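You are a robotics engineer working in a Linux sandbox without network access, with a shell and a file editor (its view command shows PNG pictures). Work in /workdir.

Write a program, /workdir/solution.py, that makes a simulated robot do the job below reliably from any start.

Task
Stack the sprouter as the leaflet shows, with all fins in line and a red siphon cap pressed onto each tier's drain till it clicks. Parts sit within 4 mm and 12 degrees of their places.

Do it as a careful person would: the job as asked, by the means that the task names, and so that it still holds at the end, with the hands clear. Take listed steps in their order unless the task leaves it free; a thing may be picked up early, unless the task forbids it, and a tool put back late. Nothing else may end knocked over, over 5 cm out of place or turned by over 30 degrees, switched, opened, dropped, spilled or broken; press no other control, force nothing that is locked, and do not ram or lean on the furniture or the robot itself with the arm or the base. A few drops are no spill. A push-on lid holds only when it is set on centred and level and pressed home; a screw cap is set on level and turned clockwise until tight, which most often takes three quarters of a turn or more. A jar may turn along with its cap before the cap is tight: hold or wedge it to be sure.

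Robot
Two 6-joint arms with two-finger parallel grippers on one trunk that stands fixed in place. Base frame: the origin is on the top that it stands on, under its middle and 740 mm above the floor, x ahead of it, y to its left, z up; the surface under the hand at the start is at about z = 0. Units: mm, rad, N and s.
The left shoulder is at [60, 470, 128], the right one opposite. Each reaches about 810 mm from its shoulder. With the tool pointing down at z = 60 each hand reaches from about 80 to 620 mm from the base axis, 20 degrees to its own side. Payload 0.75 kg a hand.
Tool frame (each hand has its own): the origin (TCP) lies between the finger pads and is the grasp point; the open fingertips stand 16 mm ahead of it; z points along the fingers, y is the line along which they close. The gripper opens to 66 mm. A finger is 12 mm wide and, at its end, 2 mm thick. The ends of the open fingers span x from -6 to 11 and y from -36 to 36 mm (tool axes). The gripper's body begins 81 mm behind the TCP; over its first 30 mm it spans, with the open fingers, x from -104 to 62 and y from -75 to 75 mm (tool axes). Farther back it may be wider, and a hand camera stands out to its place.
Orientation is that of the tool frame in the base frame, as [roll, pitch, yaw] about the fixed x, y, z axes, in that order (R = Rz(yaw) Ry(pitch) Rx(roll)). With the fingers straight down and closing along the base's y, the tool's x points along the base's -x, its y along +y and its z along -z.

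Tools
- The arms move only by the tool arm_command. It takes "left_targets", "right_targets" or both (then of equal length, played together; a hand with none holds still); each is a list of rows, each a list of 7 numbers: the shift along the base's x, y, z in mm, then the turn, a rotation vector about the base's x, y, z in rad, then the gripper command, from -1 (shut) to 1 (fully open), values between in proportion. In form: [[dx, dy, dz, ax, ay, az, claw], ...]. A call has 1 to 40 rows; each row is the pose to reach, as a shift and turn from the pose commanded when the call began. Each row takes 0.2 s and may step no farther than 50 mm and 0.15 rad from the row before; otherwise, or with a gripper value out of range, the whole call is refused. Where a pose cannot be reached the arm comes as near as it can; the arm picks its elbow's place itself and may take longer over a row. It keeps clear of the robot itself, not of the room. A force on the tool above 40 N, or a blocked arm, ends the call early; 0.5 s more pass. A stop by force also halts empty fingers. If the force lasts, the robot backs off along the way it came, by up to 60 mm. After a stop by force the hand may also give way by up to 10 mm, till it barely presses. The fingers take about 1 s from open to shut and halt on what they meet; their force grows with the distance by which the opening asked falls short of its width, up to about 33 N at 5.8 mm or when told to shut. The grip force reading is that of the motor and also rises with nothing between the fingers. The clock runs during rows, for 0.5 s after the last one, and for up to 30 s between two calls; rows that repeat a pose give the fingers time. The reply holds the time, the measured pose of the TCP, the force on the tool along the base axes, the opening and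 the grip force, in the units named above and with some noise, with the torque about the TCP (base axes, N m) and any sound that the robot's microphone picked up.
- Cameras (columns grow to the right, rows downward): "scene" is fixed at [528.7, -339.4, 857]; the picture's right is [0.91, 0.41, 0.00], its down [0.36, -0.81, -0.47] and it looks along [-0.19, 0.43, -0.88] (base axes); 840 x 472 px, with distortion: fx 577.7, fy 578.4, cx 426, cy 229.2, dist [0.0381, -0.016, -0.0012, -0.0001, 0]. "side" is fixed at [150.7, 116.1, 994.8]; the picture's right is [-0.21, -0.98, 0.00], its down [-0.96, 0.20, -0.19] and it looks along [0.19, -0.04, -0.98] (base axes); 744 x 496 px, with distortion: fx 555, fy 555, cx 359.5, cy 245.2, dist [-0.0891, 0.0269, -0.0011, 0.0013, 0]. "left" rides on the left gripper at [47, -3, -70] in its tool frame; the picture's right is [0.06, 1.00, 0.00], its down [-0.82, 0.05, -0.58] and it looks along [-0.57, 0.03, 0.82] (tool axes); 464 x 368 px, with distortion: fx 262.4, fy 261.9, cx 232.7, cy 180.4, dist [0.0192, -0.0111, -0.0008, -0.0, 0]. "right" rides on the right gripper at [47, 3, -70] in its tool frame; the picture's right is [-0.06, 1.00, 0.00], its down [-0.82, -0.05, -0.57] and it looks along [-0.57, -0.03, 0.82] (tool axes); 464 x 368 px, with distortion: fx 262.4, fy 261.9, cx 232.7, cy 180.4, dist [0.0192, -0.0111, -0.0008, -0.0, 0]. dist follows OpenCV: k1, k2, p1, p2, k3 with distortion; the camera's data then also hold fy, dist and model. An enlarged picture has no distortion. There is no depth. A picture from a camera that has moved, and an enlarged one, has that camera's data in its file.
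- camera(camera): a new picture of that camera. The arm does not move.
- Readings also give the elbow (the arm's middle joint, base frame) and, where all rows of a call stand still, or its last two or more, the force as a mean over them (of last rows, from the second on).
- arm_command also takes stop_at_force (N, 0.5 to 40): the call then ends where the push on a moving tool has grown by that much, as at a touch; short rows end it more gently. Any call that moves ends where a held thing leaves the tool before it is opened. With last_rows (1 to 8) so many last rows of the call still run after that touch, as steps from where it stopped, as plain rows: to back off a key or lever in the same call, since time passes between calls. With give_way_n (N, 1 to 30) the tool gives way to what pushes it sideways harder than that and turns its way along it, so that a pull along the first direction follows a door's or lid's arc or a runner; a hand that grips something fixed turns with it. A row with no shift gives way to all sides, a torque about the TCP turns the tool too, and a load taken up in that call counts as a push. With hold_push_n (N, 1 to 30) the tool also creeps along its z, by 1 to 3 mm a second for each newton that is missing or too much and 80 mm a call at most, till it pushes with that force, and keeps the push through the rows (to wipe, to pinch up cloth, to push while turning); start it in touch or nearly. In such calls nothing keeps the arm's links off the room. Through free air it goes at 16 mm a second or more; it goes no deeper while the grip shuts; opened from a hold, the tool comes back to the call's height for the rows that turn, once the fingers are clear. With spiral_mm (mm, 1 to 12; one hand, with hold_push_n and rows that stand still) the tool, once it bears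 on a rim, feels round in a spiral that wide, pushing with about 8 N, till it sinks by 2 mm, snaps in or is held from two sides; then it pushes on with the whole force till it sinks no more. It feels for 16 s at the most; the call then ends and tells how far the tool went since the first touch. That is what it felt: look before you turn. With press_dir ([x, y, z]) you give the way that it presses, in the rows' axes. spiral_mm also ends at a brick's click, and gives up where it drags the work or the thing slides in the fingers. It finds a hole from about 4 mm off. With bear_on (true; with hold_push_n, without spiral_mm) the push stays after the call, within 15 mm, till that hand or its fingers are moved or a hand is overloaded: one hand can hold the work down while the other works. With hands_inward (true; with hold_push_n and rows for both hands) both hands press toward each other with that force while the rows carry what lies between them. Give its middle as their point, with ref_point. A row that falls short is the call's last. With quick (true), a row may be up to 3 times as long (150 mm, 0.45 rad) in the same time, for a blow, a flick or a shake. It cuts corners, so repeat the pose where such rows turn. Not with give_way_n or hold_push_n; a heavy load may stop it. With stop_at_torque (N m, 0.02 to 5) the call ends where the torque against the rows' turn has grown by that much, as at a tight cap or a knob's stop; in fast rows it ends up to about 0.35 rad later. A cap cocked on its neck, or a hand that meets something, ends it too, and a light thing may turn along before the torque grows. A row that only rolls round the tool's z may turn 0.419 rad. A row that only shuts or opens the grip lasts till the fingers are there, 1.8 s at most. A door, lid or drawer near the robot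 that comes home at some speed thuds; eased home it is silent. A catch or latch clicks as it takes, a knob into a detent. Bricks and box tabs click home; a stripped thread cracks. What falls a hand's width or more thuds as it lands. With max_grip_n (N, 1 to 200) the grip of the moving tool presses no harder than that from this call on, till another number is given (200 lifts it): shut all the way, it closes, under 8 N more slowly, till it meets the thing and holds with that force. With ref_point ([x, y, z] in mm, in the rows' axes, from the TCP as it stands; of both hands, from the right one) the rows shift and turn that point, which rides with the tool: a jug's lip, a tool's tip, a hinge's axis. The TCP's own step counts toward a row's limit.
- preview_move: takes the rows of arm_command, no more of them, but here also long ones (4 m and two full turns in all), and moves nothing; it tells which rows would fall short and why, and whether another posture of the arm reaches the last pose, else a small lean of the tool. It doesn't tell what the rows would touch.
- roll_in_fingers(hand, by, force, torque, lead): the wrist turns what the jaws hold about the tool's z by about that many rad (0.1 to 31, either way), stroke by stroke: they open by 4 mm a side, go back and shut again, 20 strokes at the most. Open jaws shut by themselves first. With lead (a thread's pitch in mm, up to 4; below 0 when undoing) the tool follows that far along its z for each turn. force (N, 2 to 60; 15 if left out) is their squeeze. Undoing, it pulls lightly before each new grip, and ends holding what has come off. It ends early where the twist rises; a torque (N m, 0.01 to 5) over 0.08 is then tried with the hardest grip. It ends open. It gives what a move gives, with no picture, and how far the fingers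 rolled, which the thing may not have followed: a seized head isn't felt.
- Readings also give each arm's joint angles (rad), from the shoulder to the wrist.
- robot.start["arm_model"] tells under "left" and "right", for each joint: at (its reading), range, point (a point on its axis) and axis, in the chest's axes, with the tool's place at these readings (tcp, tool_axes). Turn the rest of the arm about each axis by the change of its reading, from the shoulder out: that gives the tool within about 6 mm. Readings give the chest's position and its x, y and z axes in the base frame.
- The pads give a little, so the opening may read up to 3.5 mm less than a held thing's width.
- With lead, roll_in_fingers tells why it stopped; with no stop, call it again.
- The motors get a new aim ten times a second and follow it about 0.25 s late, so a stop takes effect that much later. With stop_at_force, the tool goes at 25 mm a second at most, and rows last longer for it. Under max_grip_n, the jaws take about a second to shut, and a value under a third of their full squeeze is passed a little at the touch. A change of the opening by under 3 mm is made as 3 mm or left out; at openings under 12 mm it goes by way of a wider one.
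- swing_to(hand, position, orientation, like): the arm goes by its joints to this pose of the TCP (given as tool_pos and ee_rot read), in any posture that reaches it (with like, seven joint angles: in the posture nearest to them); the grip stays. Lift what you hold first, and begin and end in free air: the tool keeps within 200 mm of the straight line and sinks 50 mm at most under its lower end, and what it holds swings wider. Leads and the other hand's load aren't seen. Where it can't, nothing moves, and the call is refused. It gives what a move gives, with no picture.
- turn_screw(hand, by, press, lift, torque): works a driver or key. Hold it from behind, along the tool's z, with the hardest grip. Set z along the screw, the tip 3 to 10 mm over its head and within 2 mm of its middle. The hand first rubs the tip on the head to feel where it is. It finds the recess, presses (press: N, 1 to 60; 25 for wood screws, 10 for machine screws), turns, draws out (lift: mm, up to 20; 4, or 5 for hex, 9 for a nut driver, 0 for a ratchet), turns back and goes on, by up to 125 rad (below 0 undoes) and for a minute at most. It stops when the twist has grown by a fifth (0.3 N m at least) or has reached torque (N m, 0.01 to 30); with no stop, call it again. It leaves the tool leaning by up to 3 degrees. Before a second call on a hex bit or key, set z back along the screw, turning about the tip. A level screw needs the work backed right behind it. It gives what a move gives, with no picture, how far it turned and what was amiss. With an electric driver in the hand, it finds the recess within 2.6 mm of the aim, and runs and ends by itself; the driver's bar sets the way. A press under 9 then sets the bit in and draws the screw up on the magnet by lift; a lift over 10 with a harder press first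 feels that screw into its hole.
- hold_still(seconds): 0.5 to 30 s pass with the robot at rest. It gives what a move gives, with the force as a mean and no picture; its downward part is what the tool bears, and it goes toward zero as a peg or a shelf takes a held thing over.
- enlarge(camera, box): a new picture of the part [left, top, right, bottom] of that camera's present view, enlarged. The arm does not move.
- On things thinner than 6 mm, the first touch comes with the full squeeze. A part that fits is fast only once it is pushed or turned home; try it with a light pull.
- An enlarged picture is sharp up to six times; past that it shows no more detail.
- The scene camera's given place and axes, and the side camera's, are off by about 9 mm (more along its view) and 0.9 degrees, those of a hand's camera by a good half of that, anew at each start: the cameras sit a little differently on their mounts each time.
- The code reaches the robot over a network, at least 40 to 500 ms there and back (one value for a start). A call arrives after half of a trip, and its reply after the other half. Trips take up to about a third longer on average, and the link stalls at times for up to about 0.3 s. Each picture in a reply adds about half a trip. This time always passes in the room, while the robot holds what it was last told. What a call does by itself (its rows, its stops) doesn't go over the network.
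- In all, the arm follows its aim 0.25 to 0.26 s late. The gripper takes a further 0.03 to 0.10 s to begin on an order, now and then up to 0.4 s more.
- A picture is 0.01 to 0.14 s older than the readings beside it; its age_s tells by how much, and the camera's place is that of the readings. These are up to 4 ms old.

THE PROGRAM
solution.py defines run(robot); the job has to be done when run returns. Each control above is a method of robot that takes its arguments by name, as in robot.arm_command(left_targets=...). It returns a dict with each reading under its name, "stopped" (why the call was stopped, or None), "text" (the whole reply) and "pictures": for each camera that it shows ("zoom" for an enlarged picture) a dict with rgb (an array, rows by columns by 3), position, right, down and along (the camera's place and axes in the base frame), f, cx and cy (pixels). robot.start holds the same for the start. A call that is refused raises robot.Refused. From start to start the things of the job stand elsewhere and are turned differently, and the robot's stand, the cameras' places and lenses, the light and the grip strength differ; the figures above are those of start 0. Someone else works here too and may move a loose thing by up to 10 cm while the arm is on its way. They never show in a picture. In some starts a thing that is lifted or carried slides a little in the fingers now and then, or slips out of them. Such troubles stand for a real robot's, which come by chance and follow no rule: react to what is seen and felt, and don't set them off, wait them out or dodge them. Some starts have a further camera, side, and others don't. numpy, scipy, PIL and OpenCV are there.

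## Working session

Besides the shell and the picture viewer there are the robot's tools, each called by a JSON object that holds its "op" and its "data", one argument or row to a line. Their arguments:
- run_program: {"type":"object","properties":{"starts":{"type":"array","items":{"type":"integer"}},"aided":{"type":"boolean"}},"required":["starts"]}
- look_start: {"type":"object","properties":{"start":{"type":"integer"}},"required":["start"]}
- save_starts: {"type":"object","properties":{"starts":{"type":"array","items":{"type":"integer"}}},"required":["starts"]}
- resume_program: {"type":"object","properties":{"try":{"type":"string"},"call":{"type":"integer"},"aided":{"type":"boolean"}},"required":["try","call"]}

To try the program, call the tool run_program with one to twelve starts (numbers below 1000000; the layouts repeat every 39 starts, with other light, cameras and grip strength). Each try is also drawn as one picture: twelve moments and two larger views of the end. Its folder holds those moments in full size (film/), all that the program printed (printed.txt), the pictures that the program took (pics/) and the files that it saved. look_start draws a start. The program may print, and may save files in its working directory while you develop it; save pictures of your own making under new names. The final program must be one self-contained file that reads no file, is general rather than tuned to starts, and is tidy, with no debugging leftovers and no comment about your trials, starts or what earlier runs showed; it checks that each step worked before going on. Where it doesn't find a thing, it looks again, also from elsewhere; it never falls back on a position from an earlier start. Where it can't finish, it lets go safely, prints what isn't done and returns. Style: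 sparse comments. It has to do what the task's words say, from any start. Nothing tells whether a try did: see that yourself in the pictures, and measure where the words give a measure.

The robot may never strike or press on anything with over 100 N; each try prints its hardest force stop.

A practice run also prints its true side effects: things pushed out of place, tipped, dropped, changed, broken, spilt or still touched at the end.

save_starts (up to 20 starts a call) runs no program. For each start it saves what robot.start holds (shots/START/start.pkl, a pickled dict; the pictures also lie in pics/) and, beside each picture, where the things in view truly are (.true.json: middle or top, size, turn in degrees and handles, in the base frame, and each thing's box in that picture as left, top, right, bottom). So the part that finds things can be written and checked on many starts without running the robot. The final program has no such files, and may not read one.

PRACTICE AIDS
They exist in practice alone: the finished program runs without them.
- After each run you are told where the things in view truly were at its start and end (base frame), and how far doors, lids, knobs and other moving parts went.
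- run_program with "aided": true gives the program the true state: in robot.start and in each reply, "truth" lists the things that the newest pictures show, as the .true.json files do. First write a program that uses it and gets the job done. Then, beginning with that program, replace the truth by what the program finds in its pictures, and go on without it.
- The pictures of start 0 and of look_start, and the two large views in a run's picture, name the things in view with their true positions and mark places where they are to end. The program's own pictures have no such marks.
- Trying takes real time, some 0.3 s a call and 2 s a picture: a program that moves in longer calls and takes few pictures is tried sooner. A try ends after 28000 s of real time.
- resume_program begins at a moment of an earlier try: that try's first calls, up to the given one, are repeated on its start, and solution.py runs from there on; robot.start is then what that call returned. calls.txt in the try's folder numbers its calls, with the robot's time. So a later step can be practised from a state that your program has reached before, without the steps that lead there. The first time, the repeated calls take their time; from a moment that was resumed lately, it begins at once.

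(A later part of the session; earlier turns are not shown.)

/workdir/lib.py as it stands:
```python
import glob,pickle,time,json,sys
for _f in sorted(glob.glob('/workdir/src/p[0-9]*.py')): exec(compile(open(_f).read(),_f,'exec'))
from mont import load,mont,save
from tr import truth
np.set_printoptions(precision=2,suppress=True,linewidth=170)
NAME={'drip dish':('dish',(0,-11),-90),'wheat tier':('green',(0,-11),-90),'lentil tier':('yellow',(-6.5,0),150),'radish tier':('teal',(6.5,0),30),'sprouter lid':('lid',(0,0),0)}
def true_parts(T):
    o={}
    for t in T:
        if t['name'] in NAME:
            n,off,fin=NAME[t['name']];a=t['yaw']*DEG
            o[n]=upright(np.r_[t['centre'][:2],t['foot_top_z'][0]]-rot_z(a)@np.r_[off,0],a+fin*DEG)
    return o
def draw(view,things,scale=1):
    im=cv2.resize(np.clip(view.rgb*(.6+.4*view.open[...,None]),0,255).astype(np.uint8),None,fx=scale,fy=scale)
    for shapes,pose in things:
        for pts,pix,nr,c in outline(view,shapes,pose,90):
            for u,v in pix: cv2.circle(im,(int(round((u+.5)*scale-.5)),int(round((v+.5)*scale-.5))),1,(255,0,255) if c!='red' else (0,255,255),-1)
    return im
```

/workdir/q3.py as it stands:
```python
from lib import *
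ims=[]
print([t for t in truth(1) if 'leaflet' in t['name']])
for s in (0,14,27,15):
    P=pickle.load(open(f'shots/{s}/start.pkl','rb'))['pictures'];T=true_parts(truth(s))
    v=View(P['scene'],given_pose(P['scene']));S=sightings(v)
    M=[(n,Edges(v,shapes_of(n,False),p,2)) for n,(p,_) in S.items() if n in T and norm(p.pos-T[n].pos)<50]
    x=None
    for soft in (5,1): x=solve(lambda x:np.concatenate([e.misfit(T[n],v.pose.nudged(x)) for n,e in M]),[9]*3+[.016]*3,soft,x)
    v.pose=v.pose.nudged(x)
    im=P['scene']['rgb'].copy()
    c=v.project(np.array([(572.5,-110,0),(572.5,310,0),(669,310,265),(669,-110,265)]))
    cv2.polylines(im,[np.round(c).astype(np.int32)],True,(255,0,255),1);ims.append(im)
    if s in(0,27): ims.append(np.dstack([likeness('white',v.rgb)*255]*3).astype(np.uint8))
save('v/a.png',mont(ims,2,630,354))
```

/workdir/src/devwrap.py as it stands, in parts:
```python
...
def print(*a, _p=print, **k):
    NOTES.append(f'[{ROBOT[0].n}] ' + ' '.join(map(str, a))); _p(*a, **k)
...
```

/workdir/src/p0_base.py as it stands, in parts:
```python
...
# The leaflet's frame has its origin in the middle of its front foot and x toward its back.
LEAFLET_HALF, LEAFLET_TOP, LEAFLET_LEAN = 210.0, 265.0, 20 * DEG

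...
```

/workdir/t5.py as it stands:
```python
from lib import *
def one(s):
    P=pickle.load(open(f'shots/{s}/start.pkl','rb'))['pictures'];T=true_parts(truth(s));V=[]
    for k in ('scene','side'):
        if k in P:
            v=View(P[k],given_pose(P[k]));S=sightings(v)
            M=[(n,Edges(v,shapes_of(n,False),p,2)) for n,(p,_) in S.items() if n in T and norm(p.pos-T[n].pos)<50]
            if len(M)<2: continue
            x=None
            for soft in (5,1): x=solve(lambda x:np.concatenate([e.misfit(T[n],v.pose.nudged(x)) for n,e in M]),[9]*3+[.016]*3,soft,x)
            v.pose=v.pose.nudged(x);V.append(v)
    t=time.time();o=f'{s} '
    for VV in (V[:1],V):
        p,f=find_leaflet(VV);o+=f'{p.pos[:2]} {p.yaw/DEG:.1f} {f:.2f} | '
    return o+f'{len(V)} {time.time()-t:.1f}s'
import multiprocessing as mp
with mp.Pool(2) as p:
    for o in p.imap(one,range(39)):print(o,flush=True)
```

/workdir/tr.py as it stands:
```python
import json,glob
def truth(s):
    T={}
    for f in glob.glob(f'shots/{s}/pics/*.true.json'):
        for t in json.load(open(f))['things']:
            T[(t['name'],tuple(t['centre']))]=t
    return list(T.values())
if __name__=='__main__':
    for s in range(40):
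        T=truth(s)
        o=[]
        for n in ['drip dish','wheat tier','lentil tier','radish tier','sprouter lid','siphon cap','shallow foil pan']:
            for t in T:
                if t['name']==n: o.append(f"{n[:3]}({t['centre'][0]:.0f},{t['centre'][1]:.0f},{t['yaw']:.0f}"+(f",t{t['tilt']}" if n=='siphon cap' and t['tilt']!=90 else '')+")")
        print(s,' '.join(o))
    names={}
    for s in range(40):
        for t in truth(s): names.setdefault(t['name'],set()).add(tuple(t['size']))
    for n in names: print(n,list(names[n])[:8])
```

View /workdir/v/a.png

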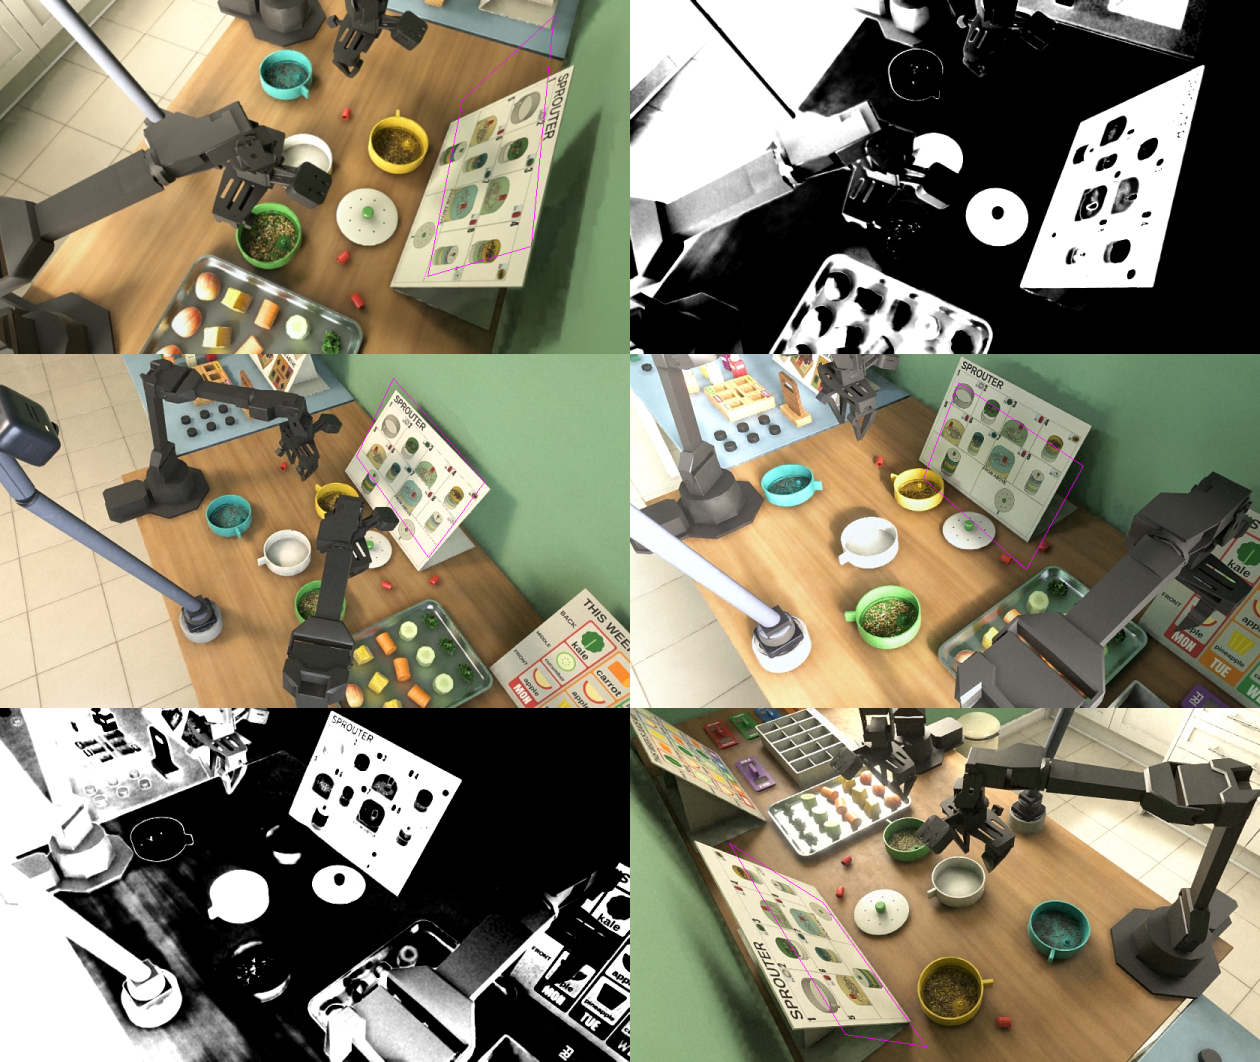

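```bash
cd /workdir; sed -i 's/265.0, 20 \* DEG/265.0, 36 * DEG/' src/p0_base.py; OMP_NUM_THREADS=1 python3 t5.py | cut -c1-70 | paste - - ; python3 - <<'E'
from tr import truth
for s in range(39):
    for t in truth(s):
        if 'leaflet' in t['name']: print(s,t['centre'],t['size'],t['yaw'],end=' ; ')
E
```

```text
0 [534.  61.] -7.5 0.26 | [534.  55.] -7.5 0.19 | 2 0.4s	1 [560. 106.] -0.8 0.25 | [510.  91.] 2.3 0.23 | 2 0.4s
2 [604. 196.] -4.5 0.24 | [484. 187.] 6.0 0.16 | 2 0.4s	3 [618.  10.] 5.2 0.27 | [624.   1.] 5.2 0.20 | 2 0.4s
4 [564. 241.] 7.5 0.24 | [566. 244.] 7.5 0.18 | 2 0.4s	5 [490. 169.] 2.3 0.33 | [576. 241.] -2.3 0.19 | 2 0.4s
6 [588. 160.] 12.0 0.20 | [590. 175.] 1.5 0.24 | 2 0.5s	7 [538. 109.] -0.8 0.23 | [506. 127.] -3.8 0.19 | 2 0.4s
8 [546. 112.] 1.5 0.28 | [570.  97.] -3.0 0.22 | 2 0.5s	9 [542. 145.] 0.8 0.27 | [534. -38.] 0.8 0.22 | 2 0.4s
10 [568.  82.] -6.0 0.26 | [560.  88.] -5.2 0.22 | 2 0.4s	11 [602. 127.] -6.0 0.24 | [596. 124.] 0.0 0.22 | 2 0.4s
12 [560. 175.] 0.0 0.28 | [538. 160.] 9.0 0.15 | 2 0.4s	13 [564. 166.] 2.3 0.19 | [518. 151.] 2.3 0.18 | 2 0.4s
14 [514.  82.] 1.5 0.24 | [506. 136.] 4.5 0.22 | 2 0.4s	15 [524.  67.] 0.0 0.21 | [524.  52.] 0.0 0.18 | 2 0.4s
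16 [524.  97.] 0.0 0.28 | [604.  61.] -15.8 0.20 | 2 0.4s	17 [496.  70.] -3.0 0.30 | [522.  76.] 0.0 0.17 | 2 0.4s
18 [488.  88.] -6.0 0.30 | [488.  88.] -6.0 0.25 | 2 0.4s	19 [526. 142.] 6.8 0.20 | [562. 193.] 7.5 0.16 | 2 0.4s
20 [490. 160.] 2.3 0.27 | [606.  28.] -3.8 0.18 | 2 0.4s	21 [734.  22.] 2.3 0.26 | [736.  31.] 3.0 0.24 | 2 0.4s
22 [620. 127.] 5.2 0.25 | [620. 109.] 5.2 0.17 | 2 0.4s	23 [488.  79.] -3.0 0.26 | [574.  61.] -1.5 0.24 | 2 0.4s
24 [498.  73.] 6.8 0.20 | [596. 136.] 0.8 0.20 | 2 0.4s	25 [598.  85.] -1.5 0.22 | [596.  64.] -2.3 0.18 | 2 0.4s
26 [498.  88.] -4.5 0.21 | [596. 151.] 12.0 0.21 | 2 0.4s	27 [606. 175.] 5.2 0.28 | [618. 169.] 12.0 0.21 | 2 0.4s
28 [550. 139.] 4.5 0.21 | [504. 112.] 0.8 0.24 | 2 0.4s	29 [508. 115.] 5.2 0.29 | [504. 115.] 4.5 0.27 | 2 0.4s
30 [506. 118.] -4.5 0.29 | [566. 127.] -3.8 0.23 | 2 0.4s	31 [522.  76.] -0.8 0.25 | [548. 115.] 3.8 0.18 | 2 0.4s
32 [538. 163.] 3.8 0.24 | [602. 142.] 2.3 0.22 | 2 0.4s	33 [538. 130.] 3.0 0.26 | [540. 124.] 2.3 0.29 | 2 0.4s
34 [526. 109.] -1.5 0.26 | [518. 100.] -3.8 0.22 | 2 0.4s	35 [560.  -5.] -3.0 0.24 | [592.  82.] -3.8 0.18 | 2 0.4s
36 [632.  82.] 6.0 0.21 | [542.  31.] 3.0 0.16 | 2 0.4s	37 [518. 154.] 9.7 0.26 | [522. 136.] 10.5 0.21 | 2 0.4s
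38 [596. -17.] 11.2 0.25 | [590.  10.] 5.2 0.28 | 2 0.4s	
1 [669.0, 100.0, 133.0] [420.0, 193.0, 265.0] -90.0 ; 28 [669.0, 100.0, 133.0] [420.0, 193.0, 265.0] -90.0 ; 31 [669.0, 100.0, 133.0] [420.0, 193.0, 265.0] -90.0 ; 
```

```bash
cd /workdir; sed -i 's/e.misfit(T\[n\],/e.misfit(upright(T[n].pos),/' t5.py q3.py; for a in 20 36; do sed -i -E "s/265.0, [0-9]+ \* DEG/265.0, $a * DEG/" src/p0_base.py; echo lean $a; OMP_NUM_THREADS=1 python3 t5.py | head -8| cut -c1-70 | paste - - ; done
```

```text
lean 20
0 [626. 109.] 0.0 0.27 | [628. 109.] 0.0 0.31 | 2 0.4s	1 [572.  91.] 0.0 0.23 | [574.  94.] 0.0 0.26 | 2 0.4s
2 [630. 154.] 0.0 0.23 | [630. 157.] 0.0 0.26 | 2 0.4s	3 [628. 103.] 0.0 0.25 | [626.  73.] 0.0 0.30 | 2 0.4s
4 [628. 157.] 0.0 0.25 | [626. 166.] 0.0 0.28 | 2 0.4s	5 [574.  94.] -0.8 0.19 | [628. 112.] 0.0 0.26 | 2 0.4s
6 [574.  88.] -0.8 0.24 | [628. 103.] -0.8 0.30 | 2 0.4s	7 [574. 115.] 0.0 0.25 | [634.  88.] 0.0 0.28 | 2 0.4s
lean 36
0 [532.  97.] 0.0 0.27 | [532.  97.] 0.0 0.30 | 2 0.4s	1 [532.  94.] 0.0 0.24 | [536. 100.] -1.5 0.29 | 2 0.4s
2 [534. 127.] 0.0 0.23 | [532. 145.] 0.0 0.30 | 2 0.4s	3 [532.  94.] 0.0 0.31 | [532.  94.] 0.0 0.32 | 2 0.4s
4 [530. 142.] 0.0 0.27 | [530. 145.] 0.0 0.29 | 2 0.4s	5 [576. 121.] -0.8 0.22 | [532.  94.] 0.8 0.29 | 2 0.4s
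6 [534.  97.] 0.0 0.24 | [534.  97.] 0.0 0.31 | 2 0.4s	7 [574.  79.] -0.8 0.28 | [538. 112.] 0.0 0.31 | 2 0.4sTraceback (most recent call last):
  File "/workdir/t5.py", line 18, in <module>
    for o in p.imap(one,range(39)):print(o,flush=True)
                                   ~~~~~^^^^^^^^^^^^^^
BrokenPipeError: [Errno 32] Broken pipe
Exception ignored on flushing sys.stdout:
BrokenPipeError: [Errno 32] Broken pipe
Traceback (most recent call last):
  File "/workdir/t5.py", line 18, in <module>
    for o in p.imap(one,range(39)):print(o,flush=True)
                                   ~~~~~^^^^^^^^^^^^^^
BrokenPipeError: [Errno 32] Broken pipe
Exception ignored on flushing sys.stdout:
BrokenPipeError: [Errno 32] Broken pipe
```

```bash
cd /workdir; for a in 26 28 30; do sed -i -E "s/265.0, [0-9]+ \* DEG/265.0, $a * DEG/" src/p0_base.py; echo lean $a; OMP_NUM_THREADS=1 python3 t5.py 2>/dev/null| head -6| cut -c1-70 | paste - - ; done; python3 q3.py >/dev/null
```

```text
lean 26
0 [594. 106.] 0.0 0.32 | [594. 106.] 0.0 0.36 | 2 0.4s	1 [572.  94.] 0.0 0.28 | [574.  97.] 0.0 0.33 | 2 0.4s
2 [598. 166.] 0.0 0.24 | [596. 154.] 0.8 0.30 | 2 0.4s	3 [594. 100.] 0.8 0.28 | [592.  97.] 0.0 0.35 | 2 0.4s
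4 [594. 154.] 0.8 0.29 | [594. 157.] 0.0 0.31 | 2 0.4s	5 [576. 106.] -1.5 0.26 | [594. 112.] 0.0 0.28 | 2 0.4s
lean 28
0 [582. 103.] 0.8 0.38 | [572. 100.] 0.0 0.43 | 2 0.4s	1 [578.  94.] 2.3 0.32 | [574. 100.] 0.0 0.41 | 2 0.5s
2 [584. 163.] 0.0 0.24 | [584. 154.] 0.8 0.31 | 2 0.4s	3 [580. 112.] -2.3 0.32 | [578.  97.] 0.0 0.45 | 2 0.4s
4 [582. 154.] 0.8 0.34 | [582. 154.] 0.8 0.36 | 2 0.4s	5 [578. 106.] 0.0 0.29 | [582. 106.] 0.0 0.33 | 2 0.4s
lean 30
0 [570. 100.] 0.8 0.58 | [570. 100.] 0.8 0.63 | 2 0.4s	1 [572. 100.] 0.0 0.37 | [574.  97.] -0.8 0.59 | 2 0.4s
2 [572. 160.] 0.0 0.45 | [572. 151.] 0.8 0.56 | 2 0.4s	3 [570. 100.] 0.0 0.48 | [570. 100.] 0.0 0.62 | 2 0.4s
4 [572. 151.] 0.8 0.54 | [570. 151.] 0.8 0.60 | 2 0.4s	5 [576. 109.] -0.8 0.39 | [570. 103.] 0.0 0.50 | 2 0.5s
```

```bash
cd /workdir; for a in "265.0, 31" "262.0, 30" "260.0, 30"; do sed -i -E "s/210.0, [0-9.]+, [0-9]+ \* DEG/210.0, $a * DEG/" src/p0_base.py; echo lean $a; OMP_NUM_THREADS=1 python3 t5.py 2>/dev/null| head -4| cut -c1-70 | paste - - ; done; sed -i -E "s/210.0, [0-9.]+, [0-9]+ \* DEG/210.0, 264.0, 30 * DEG/" src/p0_base.py;  OMP_NUM_THREADS=1 python3 t5.py | cut -d'|' -f1,2 | paste - - 
```

```text
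lean 265.0, 31
0 [564.  97.] 0.8 0.44 | [564. 100.] 0.0 0.48 | 2 0.4s	1 [562.  94.] 1.5 0.32 | [572.  97.] -0.8 0.51 | 2 0.5s
2 [568. 151.] 0.8 0.31 | [568. 151.] 0.8 0.44 | 2 0.4s	3 [562.  94.] 0.8 0.40 | [564. 100.] 0.0 0.49 | 2 0.4s
lean 262.0, 30
0 [572. 100.] 0.8 0.56 | [572. 100.] 0.8 0.64 | 2 0.4s	1 [574. 100.] 0.0 0.35 | [574.  97.] -0.8 0.51 | 2 0.6s
2 [572. 151.] 0.8 0.38 | [572. 151.] 0.8 0.50 | 2 0.6s	3 [572. 100.] 0.0 0.47 | [572. 100.] 0.0 0.60 | 2 0.5s
lean 260.0, 30
0 [574. 103.] 0.8 0.50 | [572. 100.] 0.8 0.58 | 2 0.5s	1 [574.  97.] 1.5 0.34 | [574.  97.] -0.8 0.45 | 2 0.4s
2 [572. 151.] 0.8 0.32 | [572. 151.] 0.8 0.41 | 2 0.7s	3 [574. 103.] 0.0 0.42 | [574.  97.] -0.8 0.52 | 2 0.5s
0 [570. 100.] 0.0 0.57 | [572. 100.] 0.8 0.64 	1 [572. 100.] 0.0 0.37 | [574.  97.] -0.8 0.58 
2 [572. 160.] 0.0 0.44 | [572. 151.] 0.8 0.55 	3 [570.  97.] 0.8 0.48 | [572. 100.] 0.0 0.62 
4 [572. 151.] 0.8 0.54 | [572. 154.] 0.8 0.60 	5 [576. 109.] -0.8 0.39 | [570. 103.] 0.0 0.47 
6 [572.  97.] 1.5 0.42 | [574.  91.] -0.8 0.51 	7 [574.  97.] -0.8 0.60 | [574.  97.] -0.8 0.56 
8 [578.  88.] -0.8 0.42 | [576.  97.] 0.8 0.49 	9 [578.  94.] -1.5 0.55 | [578.  94.] -1.5 0.46 
10 [576.  97.] -0.8 0.63 | [574.  97.] -0.8 0.60 	11 [572. 151.] -0.8 0.54 | [572. 154.] 0.8 0.57 
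12 [574. 109.] 0.0 0.46 | [570. 106.] 0.0 0.46 	13 [574. 154.] 0.8 0.42 | [572. 151.] 0.8 0.45 
14 [574. 103.] 0.8 0.49 | [574. 100.] 0.8 0.51 	15 [572.  46.] 0.0 0.39 | [572.  46.] 0.0 0.45 
16 [572. 100.] 0.8 0.49 | [574. 106.] 0.0 0.49 	17 [572.  52.] 0.8 0.50 | [574.  52.] 0.0 0.58 
18 [574. 154.] 0.8 0.50 | [574. 148.] 0.0 0.54 	19 [576.  91.] -1.5 0.36 | [574.  91.] -0.8 0.40 
20 [572.  97.] -0.8 0.40 | [572. 100.] 0.0 0.51 	21 [594.  64.] 1.5 0.33 | [576.  52.] 0.8 0.34 
22 [576.  97.] -0.8 0.38 | [576.  97.] -0.8 0.51 	23 [568.  85.] -0.8 0.43 | [566.  85.] 0.0 0.48 
24 [572. 103.] 0.0 0.42 | [574. 103.] 0.0 0.49 	25 [574.  91.] -0.8 0.43 | [574.  91.] -0.8 0.49 
26 [572.  97.] 0.0 0.37 | [572. 100.] 0.0 0.45 	27 [574. 103.] 0.0 0.63 | [572. 100.] 0.0 0.68 
28 [570.  97.] 1.5 0.37 | [572. 100.] 0.0 0.49 	29 [572. 100.] 0.8 0.55 | [572. 103.] 0.8 0.52 
30 [572. 151.] 0.8 0.49 | [572. 151.] 0.8 0.55 	31 [570. 100.] 0.0 0.45 | [572. 100.] 0.8 0.54 
32 [574.  97.] -0.8 0.51 | [574.  97.] -0.8 0.51 	33 [572. 103.] 0.8 0.58 | [572. 103.] 0.0 0.62 
34 [572. 100.] -0.8 0.56 | [572.  97.] -0.8 0.61 	35 [576.  94.] -0.8 0.45 | [574.  97.] -0.8 0.45 
36 [574. 100.] 0.8 0.36 | [574.  97.] -0.8 0.47 	37 [570. 103.] 0.0 0.45 | [574.  97.] 0.0 0.44 
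38 [578. 109.] 0.0 0.36 | [576.  97.] -1.5 0.54 	
```

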